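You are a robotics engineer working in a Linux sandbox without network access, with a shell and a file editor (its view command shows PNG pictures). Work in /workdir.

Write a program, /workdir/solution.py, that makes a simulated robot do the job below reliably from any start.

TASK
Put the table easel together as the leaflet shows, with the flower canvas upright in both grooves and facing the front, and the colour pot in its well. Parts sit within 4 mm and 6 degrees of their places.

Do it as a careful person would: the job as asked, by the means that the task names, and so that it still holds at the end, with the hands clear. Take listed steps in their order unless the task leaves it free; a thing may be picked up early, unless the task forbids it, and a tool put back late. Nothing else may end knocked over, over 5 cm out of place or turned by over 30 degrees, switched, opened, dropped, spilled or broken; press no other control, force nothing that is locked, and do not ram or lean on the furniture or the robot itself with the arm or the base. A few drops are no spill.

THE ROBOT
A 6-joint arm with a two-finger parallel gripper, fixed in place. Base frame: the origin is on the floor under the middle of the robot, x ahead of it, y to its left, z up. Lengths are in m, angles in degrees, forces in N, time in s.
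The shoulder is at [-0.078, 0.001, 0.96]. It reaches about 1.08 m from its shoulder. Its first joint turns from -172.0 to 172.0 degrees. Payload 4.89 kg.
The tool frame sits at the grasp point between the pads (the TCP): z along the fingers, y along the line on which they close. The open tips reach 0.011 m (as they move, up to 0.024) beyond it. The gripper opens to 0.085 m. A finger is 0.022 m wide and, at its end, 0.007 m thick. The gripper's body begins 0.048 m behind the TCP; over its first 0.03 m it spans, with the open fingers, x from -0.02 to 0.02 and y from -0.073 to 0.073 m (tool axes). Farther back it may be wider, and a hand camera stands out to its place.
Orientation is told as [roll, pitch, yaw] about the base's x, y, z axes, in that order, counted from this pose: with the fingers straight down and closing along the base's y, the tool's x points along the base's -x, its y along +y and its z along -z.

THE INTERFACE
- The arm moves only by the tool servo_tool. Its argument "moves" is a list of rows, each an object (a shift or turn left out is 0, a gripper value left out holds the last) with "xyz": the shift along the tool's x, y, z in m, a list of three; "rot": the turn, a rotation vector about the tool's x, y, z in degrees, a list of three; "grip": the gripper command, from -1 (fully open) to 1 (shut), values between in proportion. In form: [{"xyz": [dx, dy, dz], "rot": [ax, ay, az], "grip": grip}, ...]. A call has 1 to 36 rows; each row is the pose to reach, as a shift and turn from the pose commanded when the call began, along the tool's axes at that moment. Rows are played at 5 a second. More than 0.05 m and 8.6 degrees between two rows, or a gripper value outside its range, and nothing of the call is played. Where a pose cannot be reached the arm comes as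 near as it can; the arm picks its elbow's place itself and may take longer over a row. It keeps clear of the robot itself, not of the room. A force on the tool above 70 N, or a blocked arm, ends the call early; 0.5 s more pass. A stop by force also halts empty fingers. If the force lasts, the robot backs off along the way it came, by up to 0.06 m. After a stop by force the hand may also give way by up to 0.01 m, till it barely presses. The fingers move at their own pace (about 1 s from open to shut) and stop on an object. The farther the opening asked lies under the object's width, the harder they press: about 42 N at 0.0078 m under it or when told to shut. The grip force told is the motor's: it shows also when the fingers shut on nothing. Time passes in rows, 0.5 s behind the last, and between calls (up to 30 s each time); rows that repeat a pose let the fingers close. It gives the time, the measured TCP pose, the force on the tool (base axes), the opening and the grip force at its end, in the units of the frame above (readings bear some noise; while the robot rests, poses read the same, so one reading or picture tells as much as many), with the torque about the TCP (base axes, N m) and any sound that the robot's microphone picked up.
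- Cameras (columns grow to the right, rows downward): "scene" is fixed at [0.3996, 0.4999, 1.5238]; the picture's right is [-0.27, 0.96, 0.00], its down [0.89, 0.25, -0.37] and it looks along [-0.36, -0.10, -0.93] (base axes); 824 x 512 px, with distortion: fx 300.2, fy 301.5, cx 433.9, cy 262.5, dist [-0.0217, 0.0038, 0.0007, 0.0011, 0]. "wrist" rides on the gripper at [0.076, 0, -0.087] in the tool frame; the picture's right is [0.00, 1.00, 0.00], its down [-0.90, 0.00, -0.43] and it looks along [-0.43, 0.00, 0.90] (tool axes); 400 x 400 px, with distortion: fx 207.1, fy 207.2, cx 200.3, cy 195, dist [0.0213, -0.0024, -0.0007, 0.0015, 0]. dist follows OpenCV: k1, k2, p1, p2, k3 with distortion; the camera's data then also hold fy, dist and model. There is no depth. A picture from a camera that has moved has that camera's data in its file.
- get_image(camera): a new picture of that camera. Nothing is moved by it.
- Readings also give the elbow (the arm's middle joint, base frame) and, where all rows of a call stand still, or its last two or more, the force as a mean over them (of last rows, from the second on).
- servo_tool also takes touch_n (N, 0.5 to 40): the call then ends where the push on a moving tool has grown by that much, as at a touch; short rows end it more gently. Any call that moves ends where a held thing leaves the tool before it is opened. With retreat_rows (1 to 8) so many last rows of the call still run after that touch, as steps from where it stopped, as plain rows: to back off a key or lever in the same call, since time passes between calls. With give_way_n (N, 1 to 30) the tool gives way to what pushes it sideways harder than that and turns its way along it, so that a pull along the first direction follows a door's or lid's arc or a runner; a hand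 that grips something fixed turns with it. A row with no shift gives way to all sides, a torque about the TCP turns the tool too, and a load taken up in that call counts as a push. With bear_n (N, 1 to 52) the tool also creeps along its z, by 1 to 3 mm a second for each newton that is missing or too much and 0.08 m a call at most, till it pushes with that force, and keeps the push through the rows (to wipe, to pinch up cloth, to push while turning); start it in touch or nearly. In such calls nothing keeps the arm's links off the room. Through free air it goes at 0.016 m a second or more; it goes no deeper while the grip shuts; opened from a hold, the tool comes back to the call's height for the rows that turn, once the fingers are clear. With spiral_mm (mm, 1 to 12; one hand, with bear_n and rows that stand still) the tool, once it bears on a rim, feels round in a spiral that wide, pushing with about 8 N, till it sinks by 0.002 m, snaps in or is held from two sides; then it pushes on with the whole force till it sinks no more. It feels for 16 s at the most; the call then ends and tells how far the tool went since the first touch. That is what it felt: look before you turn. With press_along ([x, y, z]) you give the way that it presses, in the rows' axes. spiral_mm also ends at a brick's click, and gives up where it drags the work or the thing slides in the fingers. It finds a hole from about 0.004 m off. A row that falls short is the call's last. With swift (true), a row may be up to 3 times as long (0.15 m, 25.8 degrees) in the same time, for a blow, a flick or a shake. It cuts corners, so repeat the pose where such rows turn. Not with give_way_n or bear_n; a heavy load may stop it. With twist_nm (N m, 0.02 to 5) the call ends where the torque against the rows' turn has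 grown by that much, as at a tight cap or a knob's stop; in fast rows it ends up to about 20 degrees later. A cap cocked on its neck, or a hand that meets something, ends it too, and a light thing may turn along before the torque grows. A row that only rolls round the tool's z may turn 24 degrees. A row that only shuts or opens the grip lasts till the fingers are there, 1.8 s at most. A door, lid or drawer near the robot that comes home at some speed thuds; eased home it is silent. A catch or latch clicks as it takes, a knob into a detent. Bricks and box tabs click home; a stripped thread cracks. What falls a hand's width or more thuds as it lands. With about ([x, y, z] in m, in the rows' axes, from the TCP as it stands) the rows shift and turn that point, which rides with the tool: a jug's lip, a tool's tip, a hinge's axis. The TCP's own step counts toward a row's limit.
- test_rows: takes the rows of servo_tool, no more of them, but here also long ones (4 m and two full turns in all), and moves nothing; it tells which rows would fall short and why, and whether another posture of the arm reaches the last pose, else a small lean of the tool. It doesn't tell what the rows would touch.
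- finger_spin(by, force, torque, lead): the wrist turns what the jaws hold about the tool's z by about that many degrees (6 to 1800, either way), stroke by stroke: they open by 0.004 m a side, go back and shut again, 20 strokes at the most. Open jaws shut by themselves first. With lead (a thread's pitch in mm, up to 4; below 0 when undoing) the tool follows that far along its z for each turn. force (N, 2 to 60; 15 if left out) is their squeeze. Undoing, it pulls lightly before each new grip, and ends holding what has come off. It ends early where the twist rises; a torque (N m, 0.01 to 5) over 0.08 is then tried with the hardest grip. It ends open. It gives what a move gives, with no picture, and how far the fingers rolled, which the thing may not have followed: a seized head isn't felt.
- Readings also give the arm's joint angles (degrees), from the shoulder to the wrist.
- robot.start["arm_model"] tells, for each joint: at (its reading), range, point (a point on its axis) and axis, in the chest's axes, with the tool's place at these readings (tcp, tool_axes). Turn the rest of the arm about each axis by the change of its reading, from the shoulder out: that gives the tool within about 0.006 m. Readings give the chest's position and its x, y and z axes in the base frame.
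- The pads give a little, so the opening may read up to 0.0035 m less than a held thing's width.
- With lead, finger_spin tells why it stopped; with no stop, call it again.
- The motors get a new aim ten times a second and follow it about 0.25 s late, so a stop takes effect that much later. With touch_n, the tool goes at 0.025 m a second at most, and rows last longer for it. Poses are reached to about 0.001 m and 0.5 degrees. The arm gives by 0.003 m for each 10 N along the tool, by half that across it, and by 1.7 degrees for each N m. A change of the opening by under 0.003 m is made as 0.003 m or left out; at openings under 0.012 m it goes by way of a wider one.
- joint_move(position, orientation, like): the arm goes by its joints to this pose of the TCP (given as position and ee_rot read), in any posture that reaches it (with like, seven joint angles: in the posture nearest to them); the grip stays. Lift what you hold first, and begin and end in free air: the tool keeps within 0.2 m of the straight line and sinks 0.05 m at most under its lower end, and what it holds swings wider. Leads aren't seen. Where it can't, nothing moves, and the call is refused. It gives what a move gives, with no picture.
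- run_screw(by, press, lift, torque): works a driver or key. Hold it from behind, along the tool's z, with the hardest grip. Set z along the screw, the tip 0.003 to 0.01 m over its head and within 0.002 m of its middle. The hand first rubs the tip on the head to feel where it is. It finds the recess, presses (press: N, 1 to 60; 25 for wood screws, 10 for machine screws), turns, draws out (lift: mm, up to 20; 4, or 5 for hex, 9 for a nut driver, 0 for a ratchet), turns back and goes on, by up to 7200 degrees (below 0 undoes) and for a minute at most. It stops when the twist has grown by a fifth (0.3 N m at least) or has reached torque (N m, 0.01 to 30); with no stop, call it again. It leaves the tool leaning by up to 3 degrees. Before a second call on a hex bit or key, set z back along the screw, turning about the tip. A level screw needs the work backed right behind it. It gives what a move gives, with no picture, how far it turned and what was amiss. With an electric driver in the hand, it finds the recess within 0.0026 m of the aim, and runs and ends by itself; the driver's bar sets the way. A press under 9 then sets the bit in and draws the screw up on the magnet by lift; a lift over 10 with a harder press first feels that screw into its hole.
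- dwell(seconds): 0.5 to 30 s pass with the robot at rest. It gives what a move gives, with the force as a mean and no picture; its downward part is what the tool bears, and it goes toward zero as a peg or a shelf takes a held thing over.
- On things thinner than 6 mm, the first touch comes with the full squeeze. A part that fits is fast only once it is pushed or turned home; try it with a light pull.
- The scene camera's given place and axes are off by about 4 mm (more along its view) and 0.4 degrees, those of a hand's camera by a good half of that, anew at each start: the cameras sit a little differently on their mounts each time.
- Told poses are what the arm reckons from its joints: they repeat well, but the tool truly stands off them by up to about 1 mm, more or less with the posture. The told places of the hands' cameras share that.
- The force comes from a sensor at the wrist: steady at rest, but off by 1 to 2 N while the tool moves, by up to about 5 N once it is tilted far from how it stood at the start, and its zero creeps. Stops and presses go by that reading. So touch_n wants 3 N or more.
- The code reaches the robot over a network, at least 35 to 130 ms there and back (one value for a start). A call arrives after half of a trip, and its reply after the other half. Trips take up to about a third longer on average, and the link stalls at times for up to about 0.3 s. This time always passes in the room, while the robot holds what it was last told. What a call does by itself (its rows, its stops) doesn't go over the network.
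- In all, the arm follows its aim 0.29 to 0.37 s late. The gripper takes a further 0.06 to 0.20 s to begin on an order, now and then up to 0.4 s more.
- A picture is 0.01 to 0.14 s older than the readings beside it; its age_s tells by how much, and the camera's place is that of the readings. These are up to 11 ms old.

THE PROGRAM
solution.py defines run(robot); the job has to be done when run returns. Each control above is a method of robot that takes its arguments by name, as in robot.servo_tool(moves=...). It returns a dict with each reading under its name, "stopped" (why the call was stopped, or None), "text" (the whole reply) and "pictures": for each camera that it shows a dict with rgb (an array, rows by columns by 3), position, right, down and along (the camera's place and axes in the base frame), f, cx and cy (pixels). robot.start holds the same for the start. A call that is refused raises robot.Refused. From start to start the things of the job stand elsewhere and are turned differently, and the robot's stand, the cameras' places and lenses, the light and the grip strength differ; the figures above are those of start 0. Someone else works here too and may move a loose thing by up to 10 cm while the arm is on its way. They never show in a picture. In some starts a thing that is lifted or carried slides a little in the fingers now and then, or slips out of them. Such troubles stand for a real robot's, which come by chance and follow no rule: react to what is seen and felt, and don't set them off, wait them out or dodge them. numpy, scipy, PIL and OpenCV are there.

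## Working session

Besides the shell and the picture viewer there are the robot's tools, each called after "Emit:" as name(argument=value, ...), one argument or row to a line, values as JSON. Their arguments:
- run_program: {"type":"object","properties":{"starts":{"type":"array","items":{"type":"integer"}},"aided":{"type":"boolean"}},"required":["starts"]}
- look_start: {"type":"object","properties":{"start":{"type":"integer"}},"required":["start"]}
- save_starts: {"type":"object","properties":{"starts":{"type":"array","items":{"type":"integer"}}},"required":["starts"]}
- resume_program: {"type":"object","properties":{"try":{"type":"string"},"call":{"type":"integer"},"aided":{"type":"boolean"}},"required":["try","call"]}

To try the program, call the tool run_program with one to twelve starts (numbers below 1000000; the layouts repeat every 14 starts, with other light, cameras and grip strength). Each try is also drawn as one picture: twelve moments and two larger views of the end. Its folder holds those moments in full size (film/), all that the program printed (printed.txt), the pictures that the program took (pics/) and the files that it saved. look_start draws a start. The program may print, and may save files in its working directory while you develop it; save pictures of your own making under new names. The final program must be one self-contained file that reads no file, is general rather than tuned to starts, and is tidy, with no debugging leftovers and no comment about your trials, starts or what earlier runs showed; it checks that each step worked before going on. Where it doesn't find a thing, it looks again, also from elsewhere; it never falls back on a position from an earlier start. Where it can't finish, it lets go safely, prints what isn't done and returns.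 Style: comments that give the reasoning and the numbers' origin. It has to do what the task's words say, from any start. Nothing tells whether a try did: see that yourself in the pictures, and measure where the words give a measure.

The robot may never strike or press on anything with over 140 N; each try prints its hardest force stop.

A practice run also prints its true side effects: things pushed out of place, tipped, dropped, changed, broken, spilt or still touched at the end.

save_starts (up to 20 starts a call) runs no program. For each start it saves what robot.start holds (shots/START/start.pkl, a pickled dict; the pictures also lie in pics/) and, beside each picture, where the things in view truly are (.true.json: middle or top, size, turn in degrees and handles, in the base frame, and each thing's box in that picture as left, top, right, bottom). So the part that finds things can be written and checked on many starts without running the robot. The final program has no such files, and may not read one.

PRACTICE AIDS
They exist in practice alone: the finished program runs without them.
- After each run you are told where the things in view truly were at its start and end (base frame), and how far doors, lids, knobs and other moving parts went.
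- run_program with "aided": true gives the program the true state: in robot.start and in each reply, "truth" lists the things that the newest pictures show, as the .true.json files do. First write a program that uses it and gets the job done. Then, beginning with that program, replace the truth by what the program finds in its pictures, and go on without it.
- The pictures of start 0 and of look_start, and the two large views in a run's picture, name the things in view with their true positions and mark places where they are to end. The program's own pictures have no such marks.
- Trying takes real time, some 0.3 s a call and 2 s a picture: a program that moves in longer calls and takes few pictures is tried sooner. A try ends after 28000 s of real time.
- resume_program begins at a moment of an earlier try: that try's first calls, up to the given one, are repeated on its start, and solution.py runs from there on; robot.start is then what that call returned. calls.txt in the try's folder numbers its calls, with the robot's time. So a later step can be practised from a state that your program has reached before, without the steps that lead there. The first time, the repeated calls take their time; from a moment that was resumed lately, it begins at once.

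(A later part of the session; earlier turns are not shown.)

Emit:
run_program(
  starts=[152,153,154,155,156,157,158,159,160,161,162,163],
)

```text
start 152: the program ran to its end; ended at 746 s after 270 calls; force stops 0; side effects: none; picture: runs/035_start152/film.png
truly, at the start (base frame, m): easel post middle [0.305, 0.627, 0.834], turned 0.0 degrees; post knob middle [0.213, 0.59, 0.763], turned 92.0 degrees; easel post middle [0.235, 0.627, 0.834], turned 0.0 degrees; post knob middle [0.499, 0.718, 0.754], turned 75.0 degrees; easel ledge middle [0.302, 0.401, 0.759], turned 16.0 degrees; flower canvas middle [0.735, 0.602, 0.794], turned -90.0 degrees; clamp bar middle [0.782, 0.469, 0.759], turned 11.0 degrees; sealed colour pot middle [0.495, 0.447, 0.769], turned 0.0 degrees
truly, at the end (base frame, m): easel post middle [0.428, 0.638, 0.775], turned -85.0 degrees; post knob middle [0.213, 0.59, 0.763], turned 92.0 degrees; easel post middle [0.235, 0.627, 0.834], turned 0.0 degrees; post knob middle [0.499, 0.718, 0.754], turned 75.0 degrees; easel ledge middle [0.302, 0.401, 0.759], turned 16.0 degrees; flower canvas middle [0.735, 0.602, 0.794], turned -90.0 degrees; clamp bar middle [0.782, 0.469, 0.759], turned 11.0 degrees; sealed colour pot middle [0.495, 0.447, 0.769], turned 0.0 degrees; easel foot middle [0.515, 0.602, 0.767], turned 0.0 degrees; easel work board middle [0.495, 0.537, 0.759], turned 0.0 degrees; painting shirt middle [0.436, 0.885, 0.776], its own corners (two of the hem, then the upper outer ends) [[0.44, 0.806, 0.745], [0.432, 0.878, 0.745], [0.534, 0.934, 0.745], [0.359, 0.83, 0.745]], the middle of its top edge [0.459, 0.969, 0.749], 21% lying open; washing tub middle [0.445, 0.882, 0.782],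 turned 0.0 degrees; easel leaflet middle [0.865, 0.832, 0.873], turned 0.0 degrees
Trouble: stopped in row 7: the held thing left the tool; the commanded pose is now the measured one.
Trouble: the right post would not go into its seat.
Trouble: the right post is no longer where it was.
Trouble: the right post is no longer where it was.
Trouble: the right post is no longer where it was.
Trouble: the right post is no longer where it was.
Not done: the easel lacks its right post, left post, ledge, canvas, clamp bar, right knob, left knob, colour pot.

start 153: the program ran to its end; ended at 643 s after 278 calls; force stops 0; side effects: none; picture: runs/035_start153/film.png
truly, at the start (base frame, m): easel post middle [0.482, 0.617, 0.834], turned -45.0 degrees; post knob middle [0.313, 0.708, 0.754], turned -163.0 degrees; easel post middle [0.433, 0.666, 0.834], turned -45.0 degrees; post knob middle [0.578, 0.646, 0.754], turned -173.0 degrees; easel ledge middle [0.36, 0.464, 0.759], turned 124.0 degrees; flower canvas middle [0.769, 0.295, 0.794], turned -135.0 degrees; clamp bar middle [0.864, 0.27, 0.759], turned 53.0 degrees; sealed colour pot middle [0.489, 0.355, 0.769], turned -45.0 degrees; easel work board middle [0.553, 0.419, 0.759], turned -45.0 degrees
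truly, at the end (base frame, m): easel post middle [0.646, 0.409, 0.84], turned -60.0 degrees; post knob middle [0.543, 0.511, 0.925], turned -163.0 degrees; easel post middle [0.544, 0.511, 0.84], turned -45.0 degrees; post knob middle [0.645, 0.409, 0.925], turned 142.0 degrees; easel ledge middle [0.577, 0.444, 0.795], turned -45.0 degrees; flower canvas middle [0.595, 0.46, 0.844], turned -45.0 degrees; clamp bar middle [0.595, 0.46, 0.893], turned -45.0 degrees; sealed colour pot middle [0.565, 0.432, 0.81], turned -31.0 degrees; easel foot middle [0.59, 0.456, 0.767], turned -45.0 degrees; easel work board middle [0.553, 0.419, 0.759], turned -45.0 degrees; painting shirt middle [0.757, 0.707, 0.776], its own corners (two of the hem, then the upper outer ends) [[0.704, 0.647, 0.745], [0.75, 0.704, 0.745], [0.862, 0.672, 0.745], [0.664, 0.722, 0.745]], the middle of its top edge [0.833, 0.75, 0.749], 21% lying open
truly, parts that move: white kit box right side turns from 90 (shut) to 0 (open) degrees: 0 at the start, 0 to 0 on the way, 0 at the end; white kit box right front ear turns from 90 (shut) to 0 (open) degrees: -0 at the start, -0 to -0 on the way, -0 at the end; white kit box right back ear turns from 90 (shut) to 0 (open) degrees: 0 at the start, 0 to 0 on the way, 0 at the end
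Trouble: the ledge did not come up.
The easel is together.

start 154: the program ran to its end; ended at 556 s after 259 calls; force stops 0; side effects: none; picture: runs/035_start154/film.png
truly, at the start (base frame, m): easel post middle [0.355, 0.677, 0.834], turned 0.0 degrees; post knob middle [0.231, 0.562, 0.763], turned 74.0 degrees; easel post middle [0.285, 0.677, 0.834], turned 0.0 degrees; post knob middle [0.338, 0.644, 0.763], turned -180.0 degrees; easel ledge middle [0.345, 0.493, 0.759], turned 0.0 degrees; flower canvas middle [0.785, 0.652, 0.794], turned -90.0 degrees; clamp bar middle [0.797, 0.495, 0.759], turned 163.0 degrees; sealed colour pot middle [0.545, 0.497, 0.769], turned 0.0 degrees; easel work board middle [0.545, 0.587, 0.759], turned 0.0 degrees; easel foot middle [0.545, 0.639, 0.767], turned 0.0 degrees
truly, at the end (base frame, m): easel post middle [0.617, 0.647, 0.84], turned -15.0 degrees; post knob middle [0.617, 0.647, 0.925], turned 29.0 degrees; easel post middle [0.473, 0.647, 0.84], turned -13.0 degrees; post knob middle [0.473, 0.648, 0.925], turned 166.0 degrees; easel ledge middle [0.545, 0.624, 0.795], turned 0.0 degrees; flower canvas middle [0.545, 0.648, 0.844], turned 0.0 degrees; clamp bar middle [0.545, 0.648, 0.893], turned 180.0 degrees; sealed colour pot middle [0.545, 0.608, 0.81], turned 61.0 degrees; easel foot middle [0.545, 0.639, 0.767], turned 0.0 degrees; easel work board middle [0.545, 0.587, 0.759], turned 0.0 degrees; painting shirt middle [0.486, 0.935, 0.776], its own corners (two of the hem, then the upper outer ends) [[0.49, 0.856, 0.745], [0.482, 0.928, 0.745], [0.584, 0.984, 0.745], [0.409, 0.88, 0.745]], the middle of its top edge [0.509, 1.019, 0.749], 21% lying open; washing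 tub middle [0.495, 0.932, 0.782], turned 0.0 degrees
truly, parts that move: white kit box right front ear turns from 90 (shut) to 0 (open) degrees: -0 at the start, -0 to -0 on the way, -0 at the end; white kit box right side turns from 90 (shut) to 0 (open) degrees: 0 at the start, 0 to 0 on the way, 0 at the end; white kit box right back ear turns from 90 (shut) to 0 (open) degrees: 0 at the start, 0 to 0 on the way, 0 at the end; white kit box right lid wing turns from 90 (shut) to 0 (open) degrees: 0 at the start, 0 to 0 on the way, 0 at the end; white kit box front wall turns from 90 (shut) to 0 (open) degrees: -0 at the start, -0 to -0 on the way, -0 at the end; white kit box inner wall turns from 90 (shut) to 0 (open) degrees: -0 at the start, -0 to -0 on the way, -0 at the end
The easel is together.

start 155: the program ran to its end; ended at 587 s after 255 calls; force stops 0; side effects: none; picture: runs/035_start155/film.png
truly, at the start (base frame, m): easel post middle [0.305, 0.527, 0.834], turned 0.0 degrees; post knob middle [0.122, 0.365, 0.754], turned 95.0 degrees; easel post middle [0.235, 0.527, 0.834], turned 0.0 degrees; post knob middle [0.313, 0.616, 0.754], turned 66.0 degrees; easel ledge middle [0.254, 0.349, 0.759], turned 108.0 degrees; flower canvas middle [0.735, 0.502, 0.794], turned -90.0 degrees; clamp bar middle [0.761, 0.353, 0.759], turned -5.0 degrees; sealed colour pot middle [0.495, 0.347, 0.769], turned 0.0 degrees
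truly, at the end (base frame, m): easel post middle [0.567, 0.497, 0.84], turned 0.0 degrees; post knob middle [0.568, 0.497, 0.925], turned 110.0 degrees; easel post middle [0.423, 0.497, 0.84], turned -15.0 degrees; post knob middle [0.423, 0.497, 0.925], turned 51.0 degrees; easel ledge middle [0.495, 0.472, 0.795], turned 0.0 degrees; flower canvas middle [0.495, 0.496, 0.844], turned 0.0 degrees; clamp bar middle [0.496, 0.497, 0.893], turned 0.0 degrees; sealed colour pot middle [0.495, 0.455, 0.81], turned 60.0 degrees; easel foot middle [0.495, 0.489, 0.767], turned 0.0 degrees; easel work board middle [0.495, 0.437, 0.759], turned 0.0 degrees; painting shirt middle [0.436, 0.785, 0.776], its own corners (two of the hem, then the upper outer ends) [[0.44, 0.706, 0.745], [0.432, 0.778, 0.745], [0.534, 0.834, 0.745], [0.359, 0.73, 0.745]], the middle of its top edge [0.459, 0.869, 0.749], 21% lying open; washing tub middle [0.445, 0.782, 0.782], turned 0.0 degrees
Trouble: the clamp bar is no longer where it was.
The easel is together.

start 156: the program ran to its end; ended at 665 s after 285 calls; force stops 0; side effects: none; picture: runs/035_start156/film.png
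truly, at the start (base frame, m): easel post middle [0.255, 0.677, 0.834], turned 0.0 degrees; post knob middle [0.152, 0.73, 0.763], turned 147.0 degrees; easel post middle [0.185, 0.677, 0.834], turned 0.0 degrees; post knob middle [0.289, 0.76, 0.752], turned 174.0 degrees; easel ledge middle [0.245, 0.493, 0.759], turned 0.0 degrees; flower canvas middle [0.685, 0.652, 0.794], turned -90.0 degrees; clamp bar middle [0.785, 0.643, 0.757], turned 116.0 degrees; sealed colour pot middle [0.425, 0.482, 0.769], turned -77.0 degrees; easel work board middle [0.445, 0.587, 0.759], turned 0.0 degrees; easel foot middle [0.445, 0.639, 0.767], turned 0.0 degrees
truly, at the end (base frame, m): easel post middle [0.517, 0.647, 0.84], turned -15.0 degrees; post knob middle [0.517, 0.646, 0.925], turned -168.0 degrees; easel post middle [0.373, 0.647, 0.84], turned 0.0 degrees; post knob middle [0.373, 0.647, 0.925], turned 54.0 degrees; easel ledge middle [0.445, 0.623, 0.795], turned 0.0 degrees; flower canvas middle [0.445, 0.647, 0.844], turned 0.0 degrees; clamp bar middle [0.446, 0.647, 0.893], turned 180.0 degrees; sealed colour pot middle [0.445, 0.606, 0.81], turned -32.0 degrees; easel foot middle [0.445, 0.639, 0.767], turned 0.0 degrees; easel work board middle [0.445, 0.587, 0.759], turned 0.0 degrees; painting shirt middle [0.386, 0.935, 0.776], its own corners (two of the hem, then the upper outer ends) [[0.39, 0.856, 0.745], [0.382, 0.928, 0.745], [0.484, 0.984, 0.745], [0.309, 0.88, 0.745]], the middle of its top edge [0.409, 1.019, 0.749], 21% lying open; washing tub middle [0.395, 0.932, 0.782], turned 0.0 degrees
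The easel is together.

start 157: the program ran to its end; ended at 513 s after 239 calls; force stops 0; side effects: none; picture: runs/035_start157/film.png
truly, at the start (base frame, m): easel post middle [0.255, 0.727, 0.834], turned 0.0 degrees; post knob middle [0.133, 0.759, 0.763], turned -151.0 degrees; easel post middle [0.185, 0.727, 0.834], turned 0.0 degrees; post knob middle [0.254, 0.652, 0.763], turned 119.0 degrees; easel ledge middle [0.183, 0.545, 0.759], turned 171.0 degrees; flower canvas middle [0.685, 0.702, 0.794], turned -90.0 degrees; clamp bar middle [0.757, 0.584, 0.759], turned -113.0 degrees; sealed colour pot middle [0.465, 0.548, 0.769], turned 171.0 degrees
truly, at the end (base frame, m): easel post middle [0.517, 0.697, 0.84], turned -30.0 degrees; post knob middle [0.517, 0.696, 0.925], turned 179.0 degrees; easel post middle [0.373, 0.697, 0.84], turned -15.0 degrees; post knob middle [0.373, 0.697, 0.925], turned 164.0 degrees; easel ledge middle [0.444, 0.672, 0.795], turned 0.0 degrees; flower canvas middle [0.444, 0.696, 0.844], turned 0.0 degrees; clamp bar middle [0.446, 0.697, 0.893], turned 180.0 degrees; sealed colour pot middle [0.445, 0.656, 0.81], turned -145.0 degrees; easel foot middle [0.445, 0.689, 0.767], turned 0.0 degrees; easel work board middle [0.445, 0.637, 0.759], turned 0.0 degrees; painting shirt middle [0.386, 0.985, 0.776], its own corners (two of the hem, then the upper outer ends) [[0.39, 0.906, 0.745], [0.382, 0.978, 0.745], [0.484, 1.034, 0.745], [0.309, 0.93, 0.745]], the middle of its top edge [0.409, 1.069, 0.749], 21% lying open; washing tub middle [0.395, 0.982, 0.782], turned 0.0 degrees
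The easel is together.

start 158: the program ran to its end; ended at 526 s after 239 calls; force stops 0; side effects: none; picture: runs/035_start158/film.png
truly, at the start (base frame, m): easel post middle [0.355, 0.627, 0.834], turned 0.0 degrees; post knob middle [0.159, 0.649, 0.754], turned 74.0 degrees; easel post middle [0.285, 0.627, 0.834], turned 0.0 degrees; post knob middle [0.327, 0.521, 0.763], turned 151.0 degrees; easel ledge middle [0.345, 0.443, 0.759], turned 0.0 degrees; flower canvas middle [0.785, 0.602, 0.794], turned -90.0 degrees; clamp bar middle [0.798, 0.447, 0.759], turned -33.0 degrees; sealed colour pot middle [0.545, 0.447, 0.769], turned 0.0 degrees; easel work board middle [0.545, 0.537, 0.759], turned 0.0 degrees; easel foot middle [0.545, 0.589, 0.767], turned 0.0 degrees
truly, at the end (base frame, m): easel post middle [0.617, 0.597, 0.84], turned -15.0 degrees; post knob middle [0.618, 0.596, 0.925], turned 74.0 degrees; easel post middle [0.473, 0.597, 0.84], turned 0.0 degrees; post knob middle [0.473, 0.597, 0.925], turned -165.0 degrees; easel ledge middle [0.545, 0.572, 0.795], turned 0.0 degrees; flower canvas middle [0.545, 0.596, 0.844], turned 0.0 degrees; clamp bar middle [0.546, 0.596, 0.893], turned 0.0 degrees; sealed colour pot middle [0.545, 0.555, 0.81], turned 60.0 degrees; easel foot middle [0.545, 0.589, 0.767], turned 0.0 degrees; easel work board middle [0.545, 0.537, 0.759], turned 0.0 degrees; painting shirt middle [0.486, 0.885, 0.776], its own corners (two of the hem, then the upper outer ends) [[0.49, 0.806, 0.745], [0.482, 0.878, 0.745], [0.584, 0.934, 0.745], [0.409, 0.83, 0.745]], the middle of its top edge [0.509, 0.969, 0.749], 21% lying open; washing tub middle [0.495, 0.882, 0.782],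 turned 0.0 degrees
The easel is together.

start 159: the program ran to its end; ended at 532 s after 239 calls; force stops 0; side effects: none; picture: runs/035_start159/film.png
truly, at the start (base frame, m): easel post middle [0.255, 0.577, 0.834], turned 0.0 degrees; post knob middle [0.068, 0.627, 0.754], turned 132.0 degrees; easel post middle [0.185, 0.577, 0.834], turned 0.0 degrees; post knob middle [0.295, 0.499, 0.763], turned 2.0 degrees; easel ledge middle [0.216, 0.39, 0.759], turned -153.0 degrees; flower canvas middle [0.685, 0.552, 0.794], turned -90.0 degrees; clamp bar middle [0.746, 0.393, 0.759], turned -45.0 degrees; sealed colour pot middle [0.445, 0.397, 0.769], turned 0.0 degrees; easel foot middle [0.445, 0.539, 0.767], turned 0.0 degrees; easel work board middle [0.445, 0.487, 0.759], turned 0.0 degrees; painting shirt middle [0.386, 0.835, 0.776], its own corners (two of the hem, then the upper outer ends) [[0.39, 0.756, 0.745], [0.382, 0.828, 0.745], [0.484, 0.884, 0.745], [0.309, 0.78, 0.745]], the middle of its top edge [0.409, 0.919, 0.749], 21% lying open; washing tub middle [0.395, 0.832, 0.782], turned 0.0 degrees
truly, at the end (base frame, m): easel post middle [0.517, 0.547, 0.84], turned -15.0 degrees; post knob middle [0.373, 0.547, 0.925], turned 57.0 degrees; easel post middle [0.373, 0.547, 0.84], turned -15.0 degrees; post knob middle [0.517, 0.547, 0.925], turned -43.0 degrees; easel ledge middle [0.446, 0.522, 0.795], turned 0.0 degrees; flower canvas middle [0.445, 0.547, 0.844], turned 0.0 degrees; clamp bar middle [0.446, 0.547, 0.893], turned -1.0 degrees; sealed colour pot middle [0.446, 0.506, 0.81], turned 60.0 degrees; easel foot middle [0.445, 0.539, 0.767], turned 0.0 degrees; easel work board middle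 [0.445, 0.487, 0.759], turned 0.0 degrees; easel leaflet middle [0.788, 0.774, 0.873], turned 1.0 degrees; painting shirt middle [0.386, 0.835, 0.776], its own corners (two of the hem, then the upper outer ends) [[0.39, 0.756, 0.745], [0.382, 0.828, 0.745], [0.484, 0.884, 0.745], [0.309, 0.78, 0.745]], the middle of its top edge [0.409, 0.919, 0.749], 21% lying open
truly, parts that move: white kit box right front ear turns from 90 (shut) to 0 (open) degrees: -0 at the start, -0 to -0 on the way, -0 at the end; white kit box right back ear turns from 90 (shut) to 0 (open) degrees: 0 at the start, 0 to 0 on the way, 0 at the end; white kit box right side turns from 90 (shut) to 0 (open) degrees: 0 at the start, 0 to 0 on the way, 0 at the end; white kit box inner wall turns from 90 (shut) to 0 (open) degrees: -0 at the start, -0 to -0 on the way, -0 at the end; white kit box front wall turns from 90 (shut) to 0 (open) degrees: -0 at the start, -0 to -0 on the way, -0 at the end
The easel is together.

start 160: the program ran to its end; ended at 658 s after 280 calls; force stops 0; side effects: none; picture: runs/035_start160/film.png
truly, at the start (base frame, m): easel post middle [0.305, 0.577, 0.834], turned 0.0 degrees; post knob middle [0.145, 0.469, 0.752], turned 100.0 degrees; easel post middle [0.235, 0.577, 0.834], turned 0.0 degrees; post knob middle [0.3, 0.467, 0.763], turned -169.0 degrees; easel ledge middle [0.263, 0.372, 0.759], turned 173.0 degrees; flower canvas middle [0.735, 0.552, 0.794], turned -90.0 degrees; clamp bar middle [0.695, 0.397, 0.759], turned 0.0 degrees; sealed colour pot middle [0.495, 0.397, 0.769], turned 0.0 degrees; easel work board middle [0.495, 0.487, 0.759], turned 0.0 degrees; easel foot middle [0.495, 0.539, 0.767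], turned 0.0 degrees
truly, at the end (base frame, m): easel post middle [0.567, 0.546, 0.84], turned -14.0 degrees; post knob middle [0.423, 0.546, 0.925], turned 150.0 degrees; easel post middle [0.423, 0.546, 0.84], turned -14.0 degrees; post knob middle [0.568, 0.545, 0.925], turned 177.0 degrees; easel ledge middle [0.495, 0.522, 0.795], turned 0.0 degrees; flower canvas middle [0.494, 0.546, 0.844], turned 0.0 degrees; clamp bar middle [0.495, 0.545, 0.893], turned 0.0 degrees; sealed colour pot middle [0.495, 0.505, 0.81], turned 60.0 degrees; easel foot middle [0.495, 0.539, 0.767], turned 0.0 degrees; easel work board middle [0.495, 0.487, 0.759], turned 0.0 degrees; painting shirt middle [0.436, 0.835, 0.776], its own corners (two of the hem, then the upper outer ends) [[0.44, 0.756, 0.745], [0.432, 0.828, 0.745], [0.534, 0.884, 0.745], [0.359, 0.78, 0.745]], the middle of its top edge [0.459, 0.919, 0.749], 21% lying open; washing tub middle [0.445, 0.832, 0.782], turned 0.0 degrees
truly, parts that move: white kit box right back ear turns from 90 (shut) to 0 (open) degrees: 0 at the start, 0 to 0 on the way, 0 at the end; white kit box right front ear turns from 90 (shut) to 0 (open) degrees: -0 at the start, -0 to -0 on the way, -0 at the end; white kit box right side turns from 90 (shut) to 0 (open) degrees: 0 at the start, 0 to 0 on the way, 0 at the end
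Trouble: stopped in row 5: the held thing left the tool; the commanded pose is now the measured one.
The easel is together.

start 161: the program ran to its end; ended at 541 s after 239 calls; force stops 0; side effects: none; picture: runs/035_start161/film.png
truly, at the start (base frame, m): easel post middle [0.305, 0.577, 0.834], turned 0.0 degrees; post knob middle [0.171, 0.406, 0.763], turned -36.0 degrees; easel post middle [0.235, 0.577, 0.834], turned 0.0 degrees; post knob middle [0.294, 0.54, 0.763], turned -14.0 degrees; easel ledge middle [0.295, 0.393, 0.759], turned 0.0 degrees; flower canvas middle [0.735, 0.552, 0.794], turned -90.0 degrees; clamp bar middle [0.749, 0.395, 0.759], turned 35.0 degrees; sealed colour pot middle [0.499, 0.379, 0.769], turned 16.0 degrees; easel work board middle [0.495, 0.487, 0.759], turned 0.0 degrees; easel foot middle [0.495, 0.539, 0.767], turned 0.0 degrees
truly, at the end (base frame, m): easel post middle [0.567, 0.546, 0.84], turned 0.0 degrees; post knob middle [0.567, 0.546, 0.925], turned -50.0 degrees; easel post middle [0.423, 0.547, 0.84], turned -14.0 degrees; post knob middle [0.424, 0.547, 0.925], turned -29.0 degrees; easel ledge middle [0.495, 0.522, 0.795], turned 0.0 degrees; flower canvas middle [0.494, 0.546, 0.844], turned 0.0 degrees; clamp bar middle [0.496, 0.546, 0.893], turned 0.0 degrees; sealed colour pot middle [0.496, 0.505, 0.81], turned 76.0 degrees; easel foot middle [0.495, 0.539, 0.767], turned 0.0 degrees; easel work board middle [0.495, 0.487, 0.759], turned 0.0 degrees; painting shirt middle [0.436, 0.835, 0.776], its own corners (two of the hem, then the upper outer ends) [[0.44, 0.756, 0.745], [0.432, 0.828, 0.745], [0.534, 0.884, 0.745], [0.359, 0.78, 0.745]], the middle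 of its top edge [0.459, 0.919, 0.749], 21% lying open
truly, parts that move: white kit box right front ear turns from 90 (shut) to 0 (open) degrees: -0 at the start, -0 to -0 on the way, -0 at the end; white kit box right back ear turns from 90 (shut) to 0 (open) degrees: 0 at the start, 0 to 0 on the way, 0 at the end; white kit box right lid wing turns from 90 (shut) to 0 (open) degrees: 0 at the start, 0 to 0 on the way, 0 at the end; white kit box right side turns from 90 (shut) to 0 (open) degrees: 0 at the start, 0 to 0 on the way, 0 at the end; white kit box front wall turns from 90 (shut) to 0 (open) degrees: -0 at the start, -0 to -0 on the way, -0 at the end
The easel is together.

start 162: the program ran to its end; ended at 623 s after 263 calls; force stops 0; side effects: none; picture: runs/035_start162/film.png
truly, at the start (base frame, m): easel post middle [0.355, 0.577, 0.834], turned 0.0 degrees; post knob middle [0.182, 0.561, 0.754], turned 11.0 degrees; easel post middle [0.285, 0.577, 0.834], turned 0.0 degrees; post knob middle [0.468, 0.664, 0.752], turned -178.0 degrees; easel ledge middle [0.373, 0.368, 0.759], turned -159.0 degrees; flower canvas middle [0.785, 0.552, 0.794], turned -90.0 degrees; clamp bar middle [0.848, 0.417, 0.759], turned 28.0 degrees; sealed colour pot middle [0.527, 0.404, 0.769], turned 36.0 degrees; easel work board middle [0.545, 0.487, 0.759], turned 0.0 degrees; easel foot middle [0.545, 0.539, 0.767], turned 0.0 degrees
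truly, at the end (base frame, m): easel post middle [0.617, 0.547, 0.84], turned -14.0 degrees; post knob middle [0.618, 0.547, 0.925], turned 41.0 degrees; easel post middle [0.473, 0.547, 0.84], turned -14.0 degrees; post knob middle [0.474, 0.546, 0.925], turned -117.0 degrees; easel ledge middle [0.546, 0.522, 0.795], turned 0.0 degrees; flower canvas middle [0.545, 0.546, 0.844], turned 0.0 degrees; clamp bar middle [0.546, 0.547, 0.893], turned 0.0 degrees; sealed colour pot middle [0.546, 0.505, 0.81], turned 96.0 degrees; easel foot middle [0.545, 0.539, 0.767], turned 0.0 degrees; easel work board middle [0.545, 0.487, 0.759], turned 0.0 degrees; painting shirt middle [0.486, 0.835, 0.776], its own corners (two of the hem, then the upper outer ends) [[0.49, 0.756, 0.745], [0.482, 0.828, 0.745], [0.584, 0.884, 0.745], [0.409, 0.78, 0.745]], the middle of its top edge [0.509, 0.919, 0.749], 21% lying open; washing tub middle [0.495, 0.832, 0.782], turned 0.0 degrees
The easel is together.

start 163: the program ran to its end; ended at 655 s after 284 calls; force stops 0; side effects: none; picture: runs/035_start163/film.png
truly, at the start (base frame, m): easel post middle [0.405, 0.627, 0.834], turned 0.0 degrees; post knob middle [0.267, 0.521, 0.763], turned -18.0 degrees; easel post middle [0.335, 0.627, 0.834], turned 0.0 degrees; post knob middle [0.487, 0.708, 0.752], turned 7.0 degrees; easel ledge middle [0.395, 0.443, 0.759], turned 0.0 degrees; flower canvas middle [0.835, 0.602, 0.794], turned -90.0 degrees; clamp bar middle [0.795, 0.447, 0.759], turned 0.0 degrees; sealed colour pot middle [0.595, 0.447, 0.769], turned 0.0 degrees
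truly, at the end (base frame, m): easel post middle [0.667, 0.597, 0.84], turned 0.0 degrees; post knob middle [0.667, 0.597, 0.925], turned -18.0 degrees; easel post middle [0.523, 0.597, 0.84], turned -15.0 degrees; post knob middle [0.523, 0.597, 0.925], turned 100.0 degrees; easel ledge middle [0.596, 0.572, 0.795], turned 0.0 degrees; flower canvas middle [0.595, 0.597, 0.844], turned 0.0 degrees; clamp bar middle [0.595, 0.596, 0.893], turned 0.0 degrees; sealed colour pot middle [0.596, 0.556, 0.81], turned 60.0 degrees; easel foot middle [0.595, 0.589, 0.767], turned 0.0 degrees; easel work board middle [0.595, 0.537, 0.759], turned 0.0 degrees; painting shirt middle [0.536, 0.885, 0.776], its own corners (two of the hem, then the upper outer ends) [[0.54, 0.806, 0.745], [0.532, 0.878, 0.745], [0.634, 0.934, 0.745], [0.459, 0.83, 0.745]], the middle of its top edge [0.559, 0.969, 0.749], 21% lying open
The easel is together.
```

```bash
cd /workdir && ls runs/035_start152 runs/035_start152/pics | head -30; ls runs/035_start152/pics | wc -l; cut -c1-200 runs/035_start152/calls.txt | sed -n 1,90p
```

```text
runs/035_start152:
calls.txt
film
film.png
pics
printed.txt
solution.py

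runs/035_start152/pics:
000_scene.json
000_scene.png
000_wrist.json
000_wrist.png
001_scene.json
001_scene.png
002_wrist.json
002_wrist.png
004_wrist.json
004_wrist.png
007_wrist.json
007_wrist.png
009_wrist.json
009_wrist.png
012_wrist.json
012_wrist.png
014_wrist.json
014_wrist.png
017_wrist.json
017_wrist.png
019_wrist.json
220
1 7.0 s get_image
2 7.1 s get_image
3 10.6 s servo_tool
4 10.7 s get_image
5 13.0 s servo_tool
6 13.0 s get_image
7 15.2 s servo_tool
8 15.2 s get_image
9 27.2 s servo_tool
10 27.2 s get_image
11 31.0 s servo_tool
12 31.1 s get_image
13 35.0 s servo_tool
14 35.0 s get_image
15 36.8 s servo_tool
16 36.8 s get_image
17 44.9 s servo_tool
18 46.1 s servo_tool
19 46.2 s get_image
20 50.4 s servo_tool
21 50.4 s get_image
22 56.5 s servo_tool
23 56.6 s get_image
24 60.4 s servo_tool
25 60.5 s get_image
26 62.6 s servo_tool
27 65.3 s servo_tool
28 65.3 s get_image
29 66.5 s servo_tool
30 70.0 s servo_tool
31 70.1 s get_image
32 71.6 s servo_tool
33 71.6 s get_image
34 74.8 s servo_tool
35 74.8 s get_image
36 76.8 s servo_tool
37 77.7 s servo_tool
38 78.5 s servo_tool
39 80.8 s servo_tool
40 82.8 s servo_tool
41 82.9 s get_image
42 85.3 s servo_tool
43 85.4 s get_image
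44 87.5 s servo_tool
45 87.5 s get_image
46 100.9 s servo_tool
47 101.0 s get_image
48 103.4 s servo_tool
49 103.4 s get_image
50 108.2 s servo_tool
51 108.2 s get_image
52 110.5 s servo_tool
53 110.5 s get_image
54 131.2 s servo_tool
55 131.3 s get_image
56 135.4 s servo_tool
57 135.4 s get_image
58 139.3 s servo_tool
59 139.4 s get_image
60 143.5 s servo_tool
61 143.5 s get_image
62 164.0 s servo_tool
63 164.0 s get_image
64 168.4 s servo_tool
65 168.4 s get_image
66 176.8 s servo_tool
67 176.8 s get_image
68 180.9 s servo_tool
69 180.9 s get_image
70 185.2 s servo_tool
71 185.3 s get_image
72 188.9 s servo_tool
73 189.0 s get_image
74 206.0 s servo_tool
75 209.2 s servo_tool
76 209.2 s get_image
77 210.7 s servo_tool
78 214.1 s servo_tool
79 214.2 s get_image
80 215.7 s servo_tool
81 215.7 s get_image
82 218.9 s servo_tool
83 218.9 s get_image
84 225.0 s servo_tool
85 225.1 s get_image
86 227.0 s servo_tool
87 232.3 s servo_tool
88 233.4 s servo_tool
89 233.4 s get_image
90 238.7 s servo_tool
```

View /workdir/runs/035_start152/film.png

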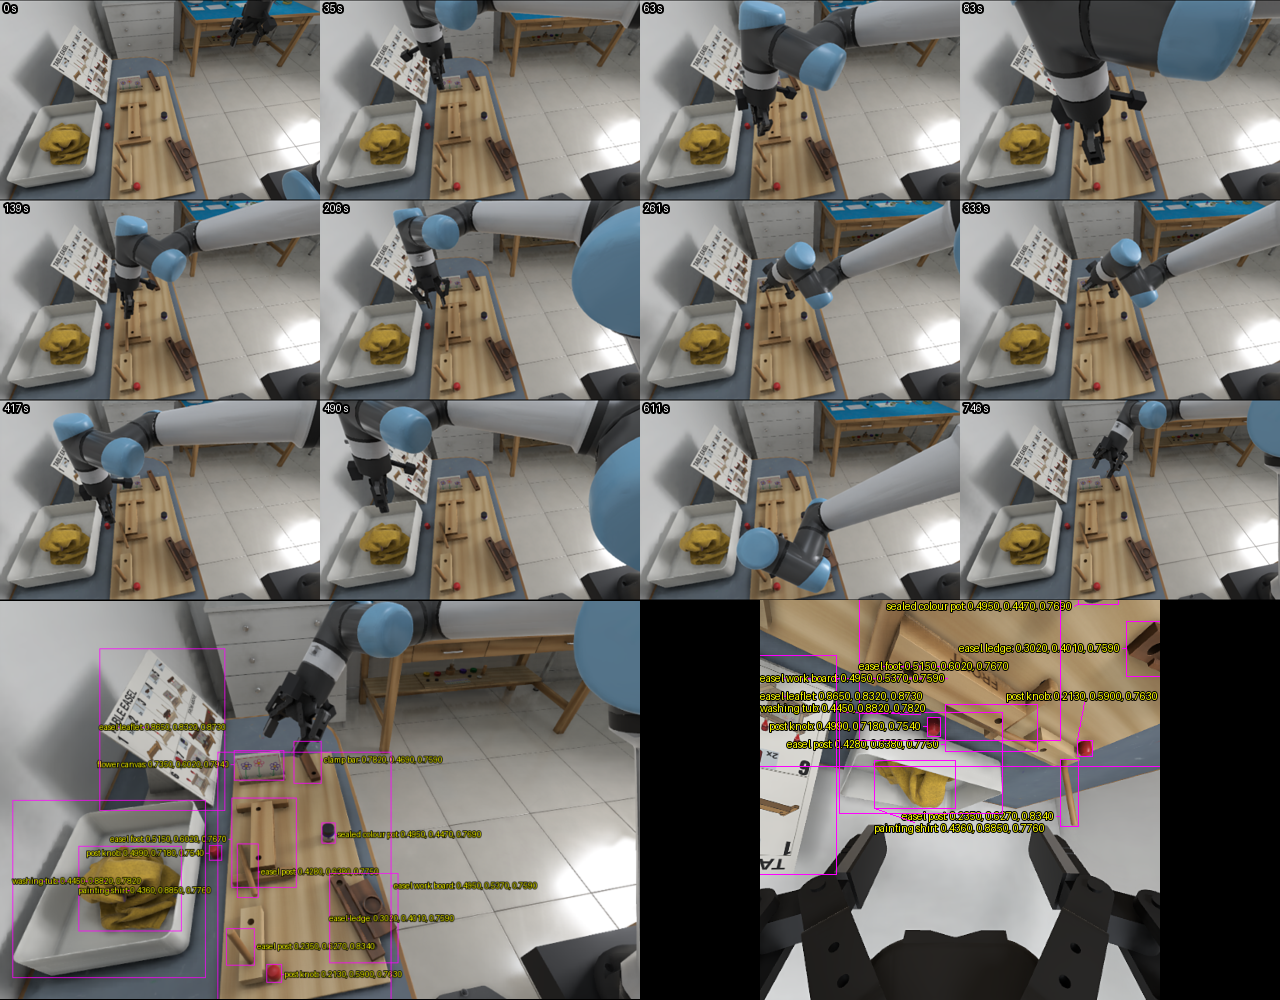

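```bash
cd /workdir && cat tmp/pics.py; ls runs/035_start152/pics/*.png | xargs -n1 basename | tr '\n' ' '; cut -c1-60 runs/035_start152/calls.txt | sed -n 90,270p | awk '{printf "%s:%s%s ", $1,$2,substr($4,1,1)}'
```

```text
# usage: pics.py run:n,n,n ...
import sys,cv2,pickle,numpy as np
t=[]
for a in sys.argv[1:]:
    r,ns=a.split(':');L=[l for l in pickle.load(open(f'/workdir/runs/{r}/log.pkl','rb')) if l[0]=='get_image']
    for n in ns.split(','):
        im=list(L[int(n)-1][2]['pictures'].values())[-1]['rgb'][...,::-1].astype(np.uint8);im=cv2.resize(im,(im.shape[1]*400//im.shape[0],400))[:,:400].copy()
        cv2.putText(im,f'{r[4:]} {n}',(4,16),0,.5,(0,255,255),1);t.append(im)
while len(t)%4: t.append(t[0]*0)
cv2.imwrite('/workdir/tmp/a.png',np.vstack([np.hstack(t[i:i+4]) for i in range(0,len(t),4)]))
000_scene.png 000_wrist.png 001_scene.png 002_wrist.png 004_wrist.png 007_wrist.png 009_wrist.png 012_wrist.png 014_wrist.png 017_wrist.png 019_wrist.png 023_wrist.png 026_wrist.png 029_wrist.png 031_wrist.png 035_wrist.png 039_wrist.png 041_wrist.png 043_wrist.png 051_wrist.png 053_wrist.png 055_wrist.png 058_wrist.png 060_wrist.png 063_wrist.png 065_wrist.png 068_wrist.png 070_wrist.png 073_wrist.png 075_wrist.png 078_wrist.png 080_wrist.png 083_wrist.png 085_wrist.png 087_wrist.png 090_wrist.png 094_wrist.png 097_wrist.png 099_wrist.png 102_wrist.png 104_wrist.png 109_wrist.png 112_wrist.png 116_wrist.png 119_wrist.png 124_wrist.png 127_wrist.png 131_wrist.png 134_wrist.png 137_wrist.png 141_wrist.png 144_wrist.png 147_wrist.png 151_wrist.png 154_wrist.png 157_wrist.png 161_wrist.png 164_wrist.png 167_wrist.png 171_wrist.png 174_wrist.png 187_wrist.png 189_wrist.png 191_wrist.png 193_wrist.png 196_wrist.png 198_wrist.png 201_wrist.png 203_wrist.png 205_wrist.png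 207_wrist.png 210_wrist.png 212_wrist.png 214_wrist.png 216_wrist.png 218_wrist.png 221_wrist.png 223_wrist.png 226_wrist.png 228_wrist.png 230_wrist.png 232_wrist.png 236_wrist.png 239_wrist.png 243_wrist.png 245_wrist.png 248_wrist.png 250_wrist.png 252_wrist.png 254_wrist.png 258_wrist.png 261_wrist.png 265_wrist.png 267_wrist.png 269_wrist.png 271_wrist.png 274_wrist.png 276_wrist.png 279_wrist.png 282_wrist.png 287_wrist.png 289_wrist.png 291_wrist.png 293_wrist.png 295_wrist.png 297_wrist.png 301_wrist.png 304_wrist.png 308_wrist.png 310_wrist.png 90:238.7s 91:239.8s 92:239.8g 93:245.5s 94:246.6s 95:246.7g 96:252.3s 97:253.4s 98:253.4g 99:261.3s 100:263.5s 101:264.8s 102:264.8g 103:269.0s 104:270.1s 105:270.1g 106:276.6s 107:277.9s 108:277.9g 109:282.7s 110:283.8s 111:283.8g 112:288.0s 113:289.1s 114:289.1g 115:294.0s 116:295.1s 117:295.2g 118:301.5s 119:302.8s 120:302.8g 121:308.4s 122:309.4s 123:309.5g 124:314.7s 125:315.8s 126:315.8g 127:320.0s 128:321.1s 129:321.2g 130:326.1s 131:327.2s 132:327.2g 133:332.5s 134:333.6s 135:333.6g 136:339.4s 137:340.5s 138:340.6g 139:345.6s 140:346.8s 141:346.8g 142:352.1s 143:353.2s 144:353.2g 145:358.1s 146:359.2s 147:359.2g 148:360.1s 149:362.7s 150:375.3s 151:376.2s 152:383.0s 153:383.9s 154:385.3s 155:388.2s 156:393.6s 157:395.1s 158:395.1g 159:399.5s 160:399.5g 161:409.4s 162:409.4g 163:413.5s 164:413.6g 165:417.2s 166:417.3g 167:421.2s 168:421.2g 169:440.8s 170:440.8g 171:442.5s 172:442.5g 173:446.4s 174:446.4g 175:448.1s 176:448.1g 177:464.0s 178:464.1g 179:466.4s 180:466.4g 181:468.5s 182:468.6g 183:481.8s 184:481.8g 185:485.7s 186:485.8g 187:489.6s 188:489.7g 189:492.4s 190:492.4g 191:515.6s 192:515.6g 193:519.8s 194:519.8g 195:523.7s 196:523.7g 197:527.8s 198:527.9g 199:543.6s 200:551.0s 201:551.1g 202:552.5s 203:556.0s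 204:556.1g 205:559.0s 206:561.7s 207:563.2s 208:563.2g 209:567.6s 210:567.6g 211:575.7s 212:575.8g 213:579.9s 214:579.9g 215:583.8s 216:583.8g 217:587.9s 218:588.0g 219:603.2s 220:610.6s 221:610.7g 222:612.1s 223:615.6s 224:615.6g 225:618.5s 226:621.3s 227:623.0s 228:623.0g 229:627.4s 230:627.4g 231:635.5s 232:635.5g 233:639.6s 234:639.6g 235:643.5s 236:643.5g 237:647.6s 238:647.6g 239:662.8s 240:670.2s 241:670.3g 242:671.7s 243:675.2s 244:675.2g 245:678.2s 246:680.9s 247:682.4s 248:682.4g 249:686.8s 250:686.8g 251:694.9s 252:694.9g 253:699.0s 254:699.0g 255:702.9s 256:703.0g 257:707.0s 258:707.1g 259:722.2s 260:729.6s 261:729.6g 262:731.1s 263:734.6s 264:734.6g 265:737.5s 266:740.2s 267:741.7s 268:741.8g 269:746.1s 270:746.2g 
```

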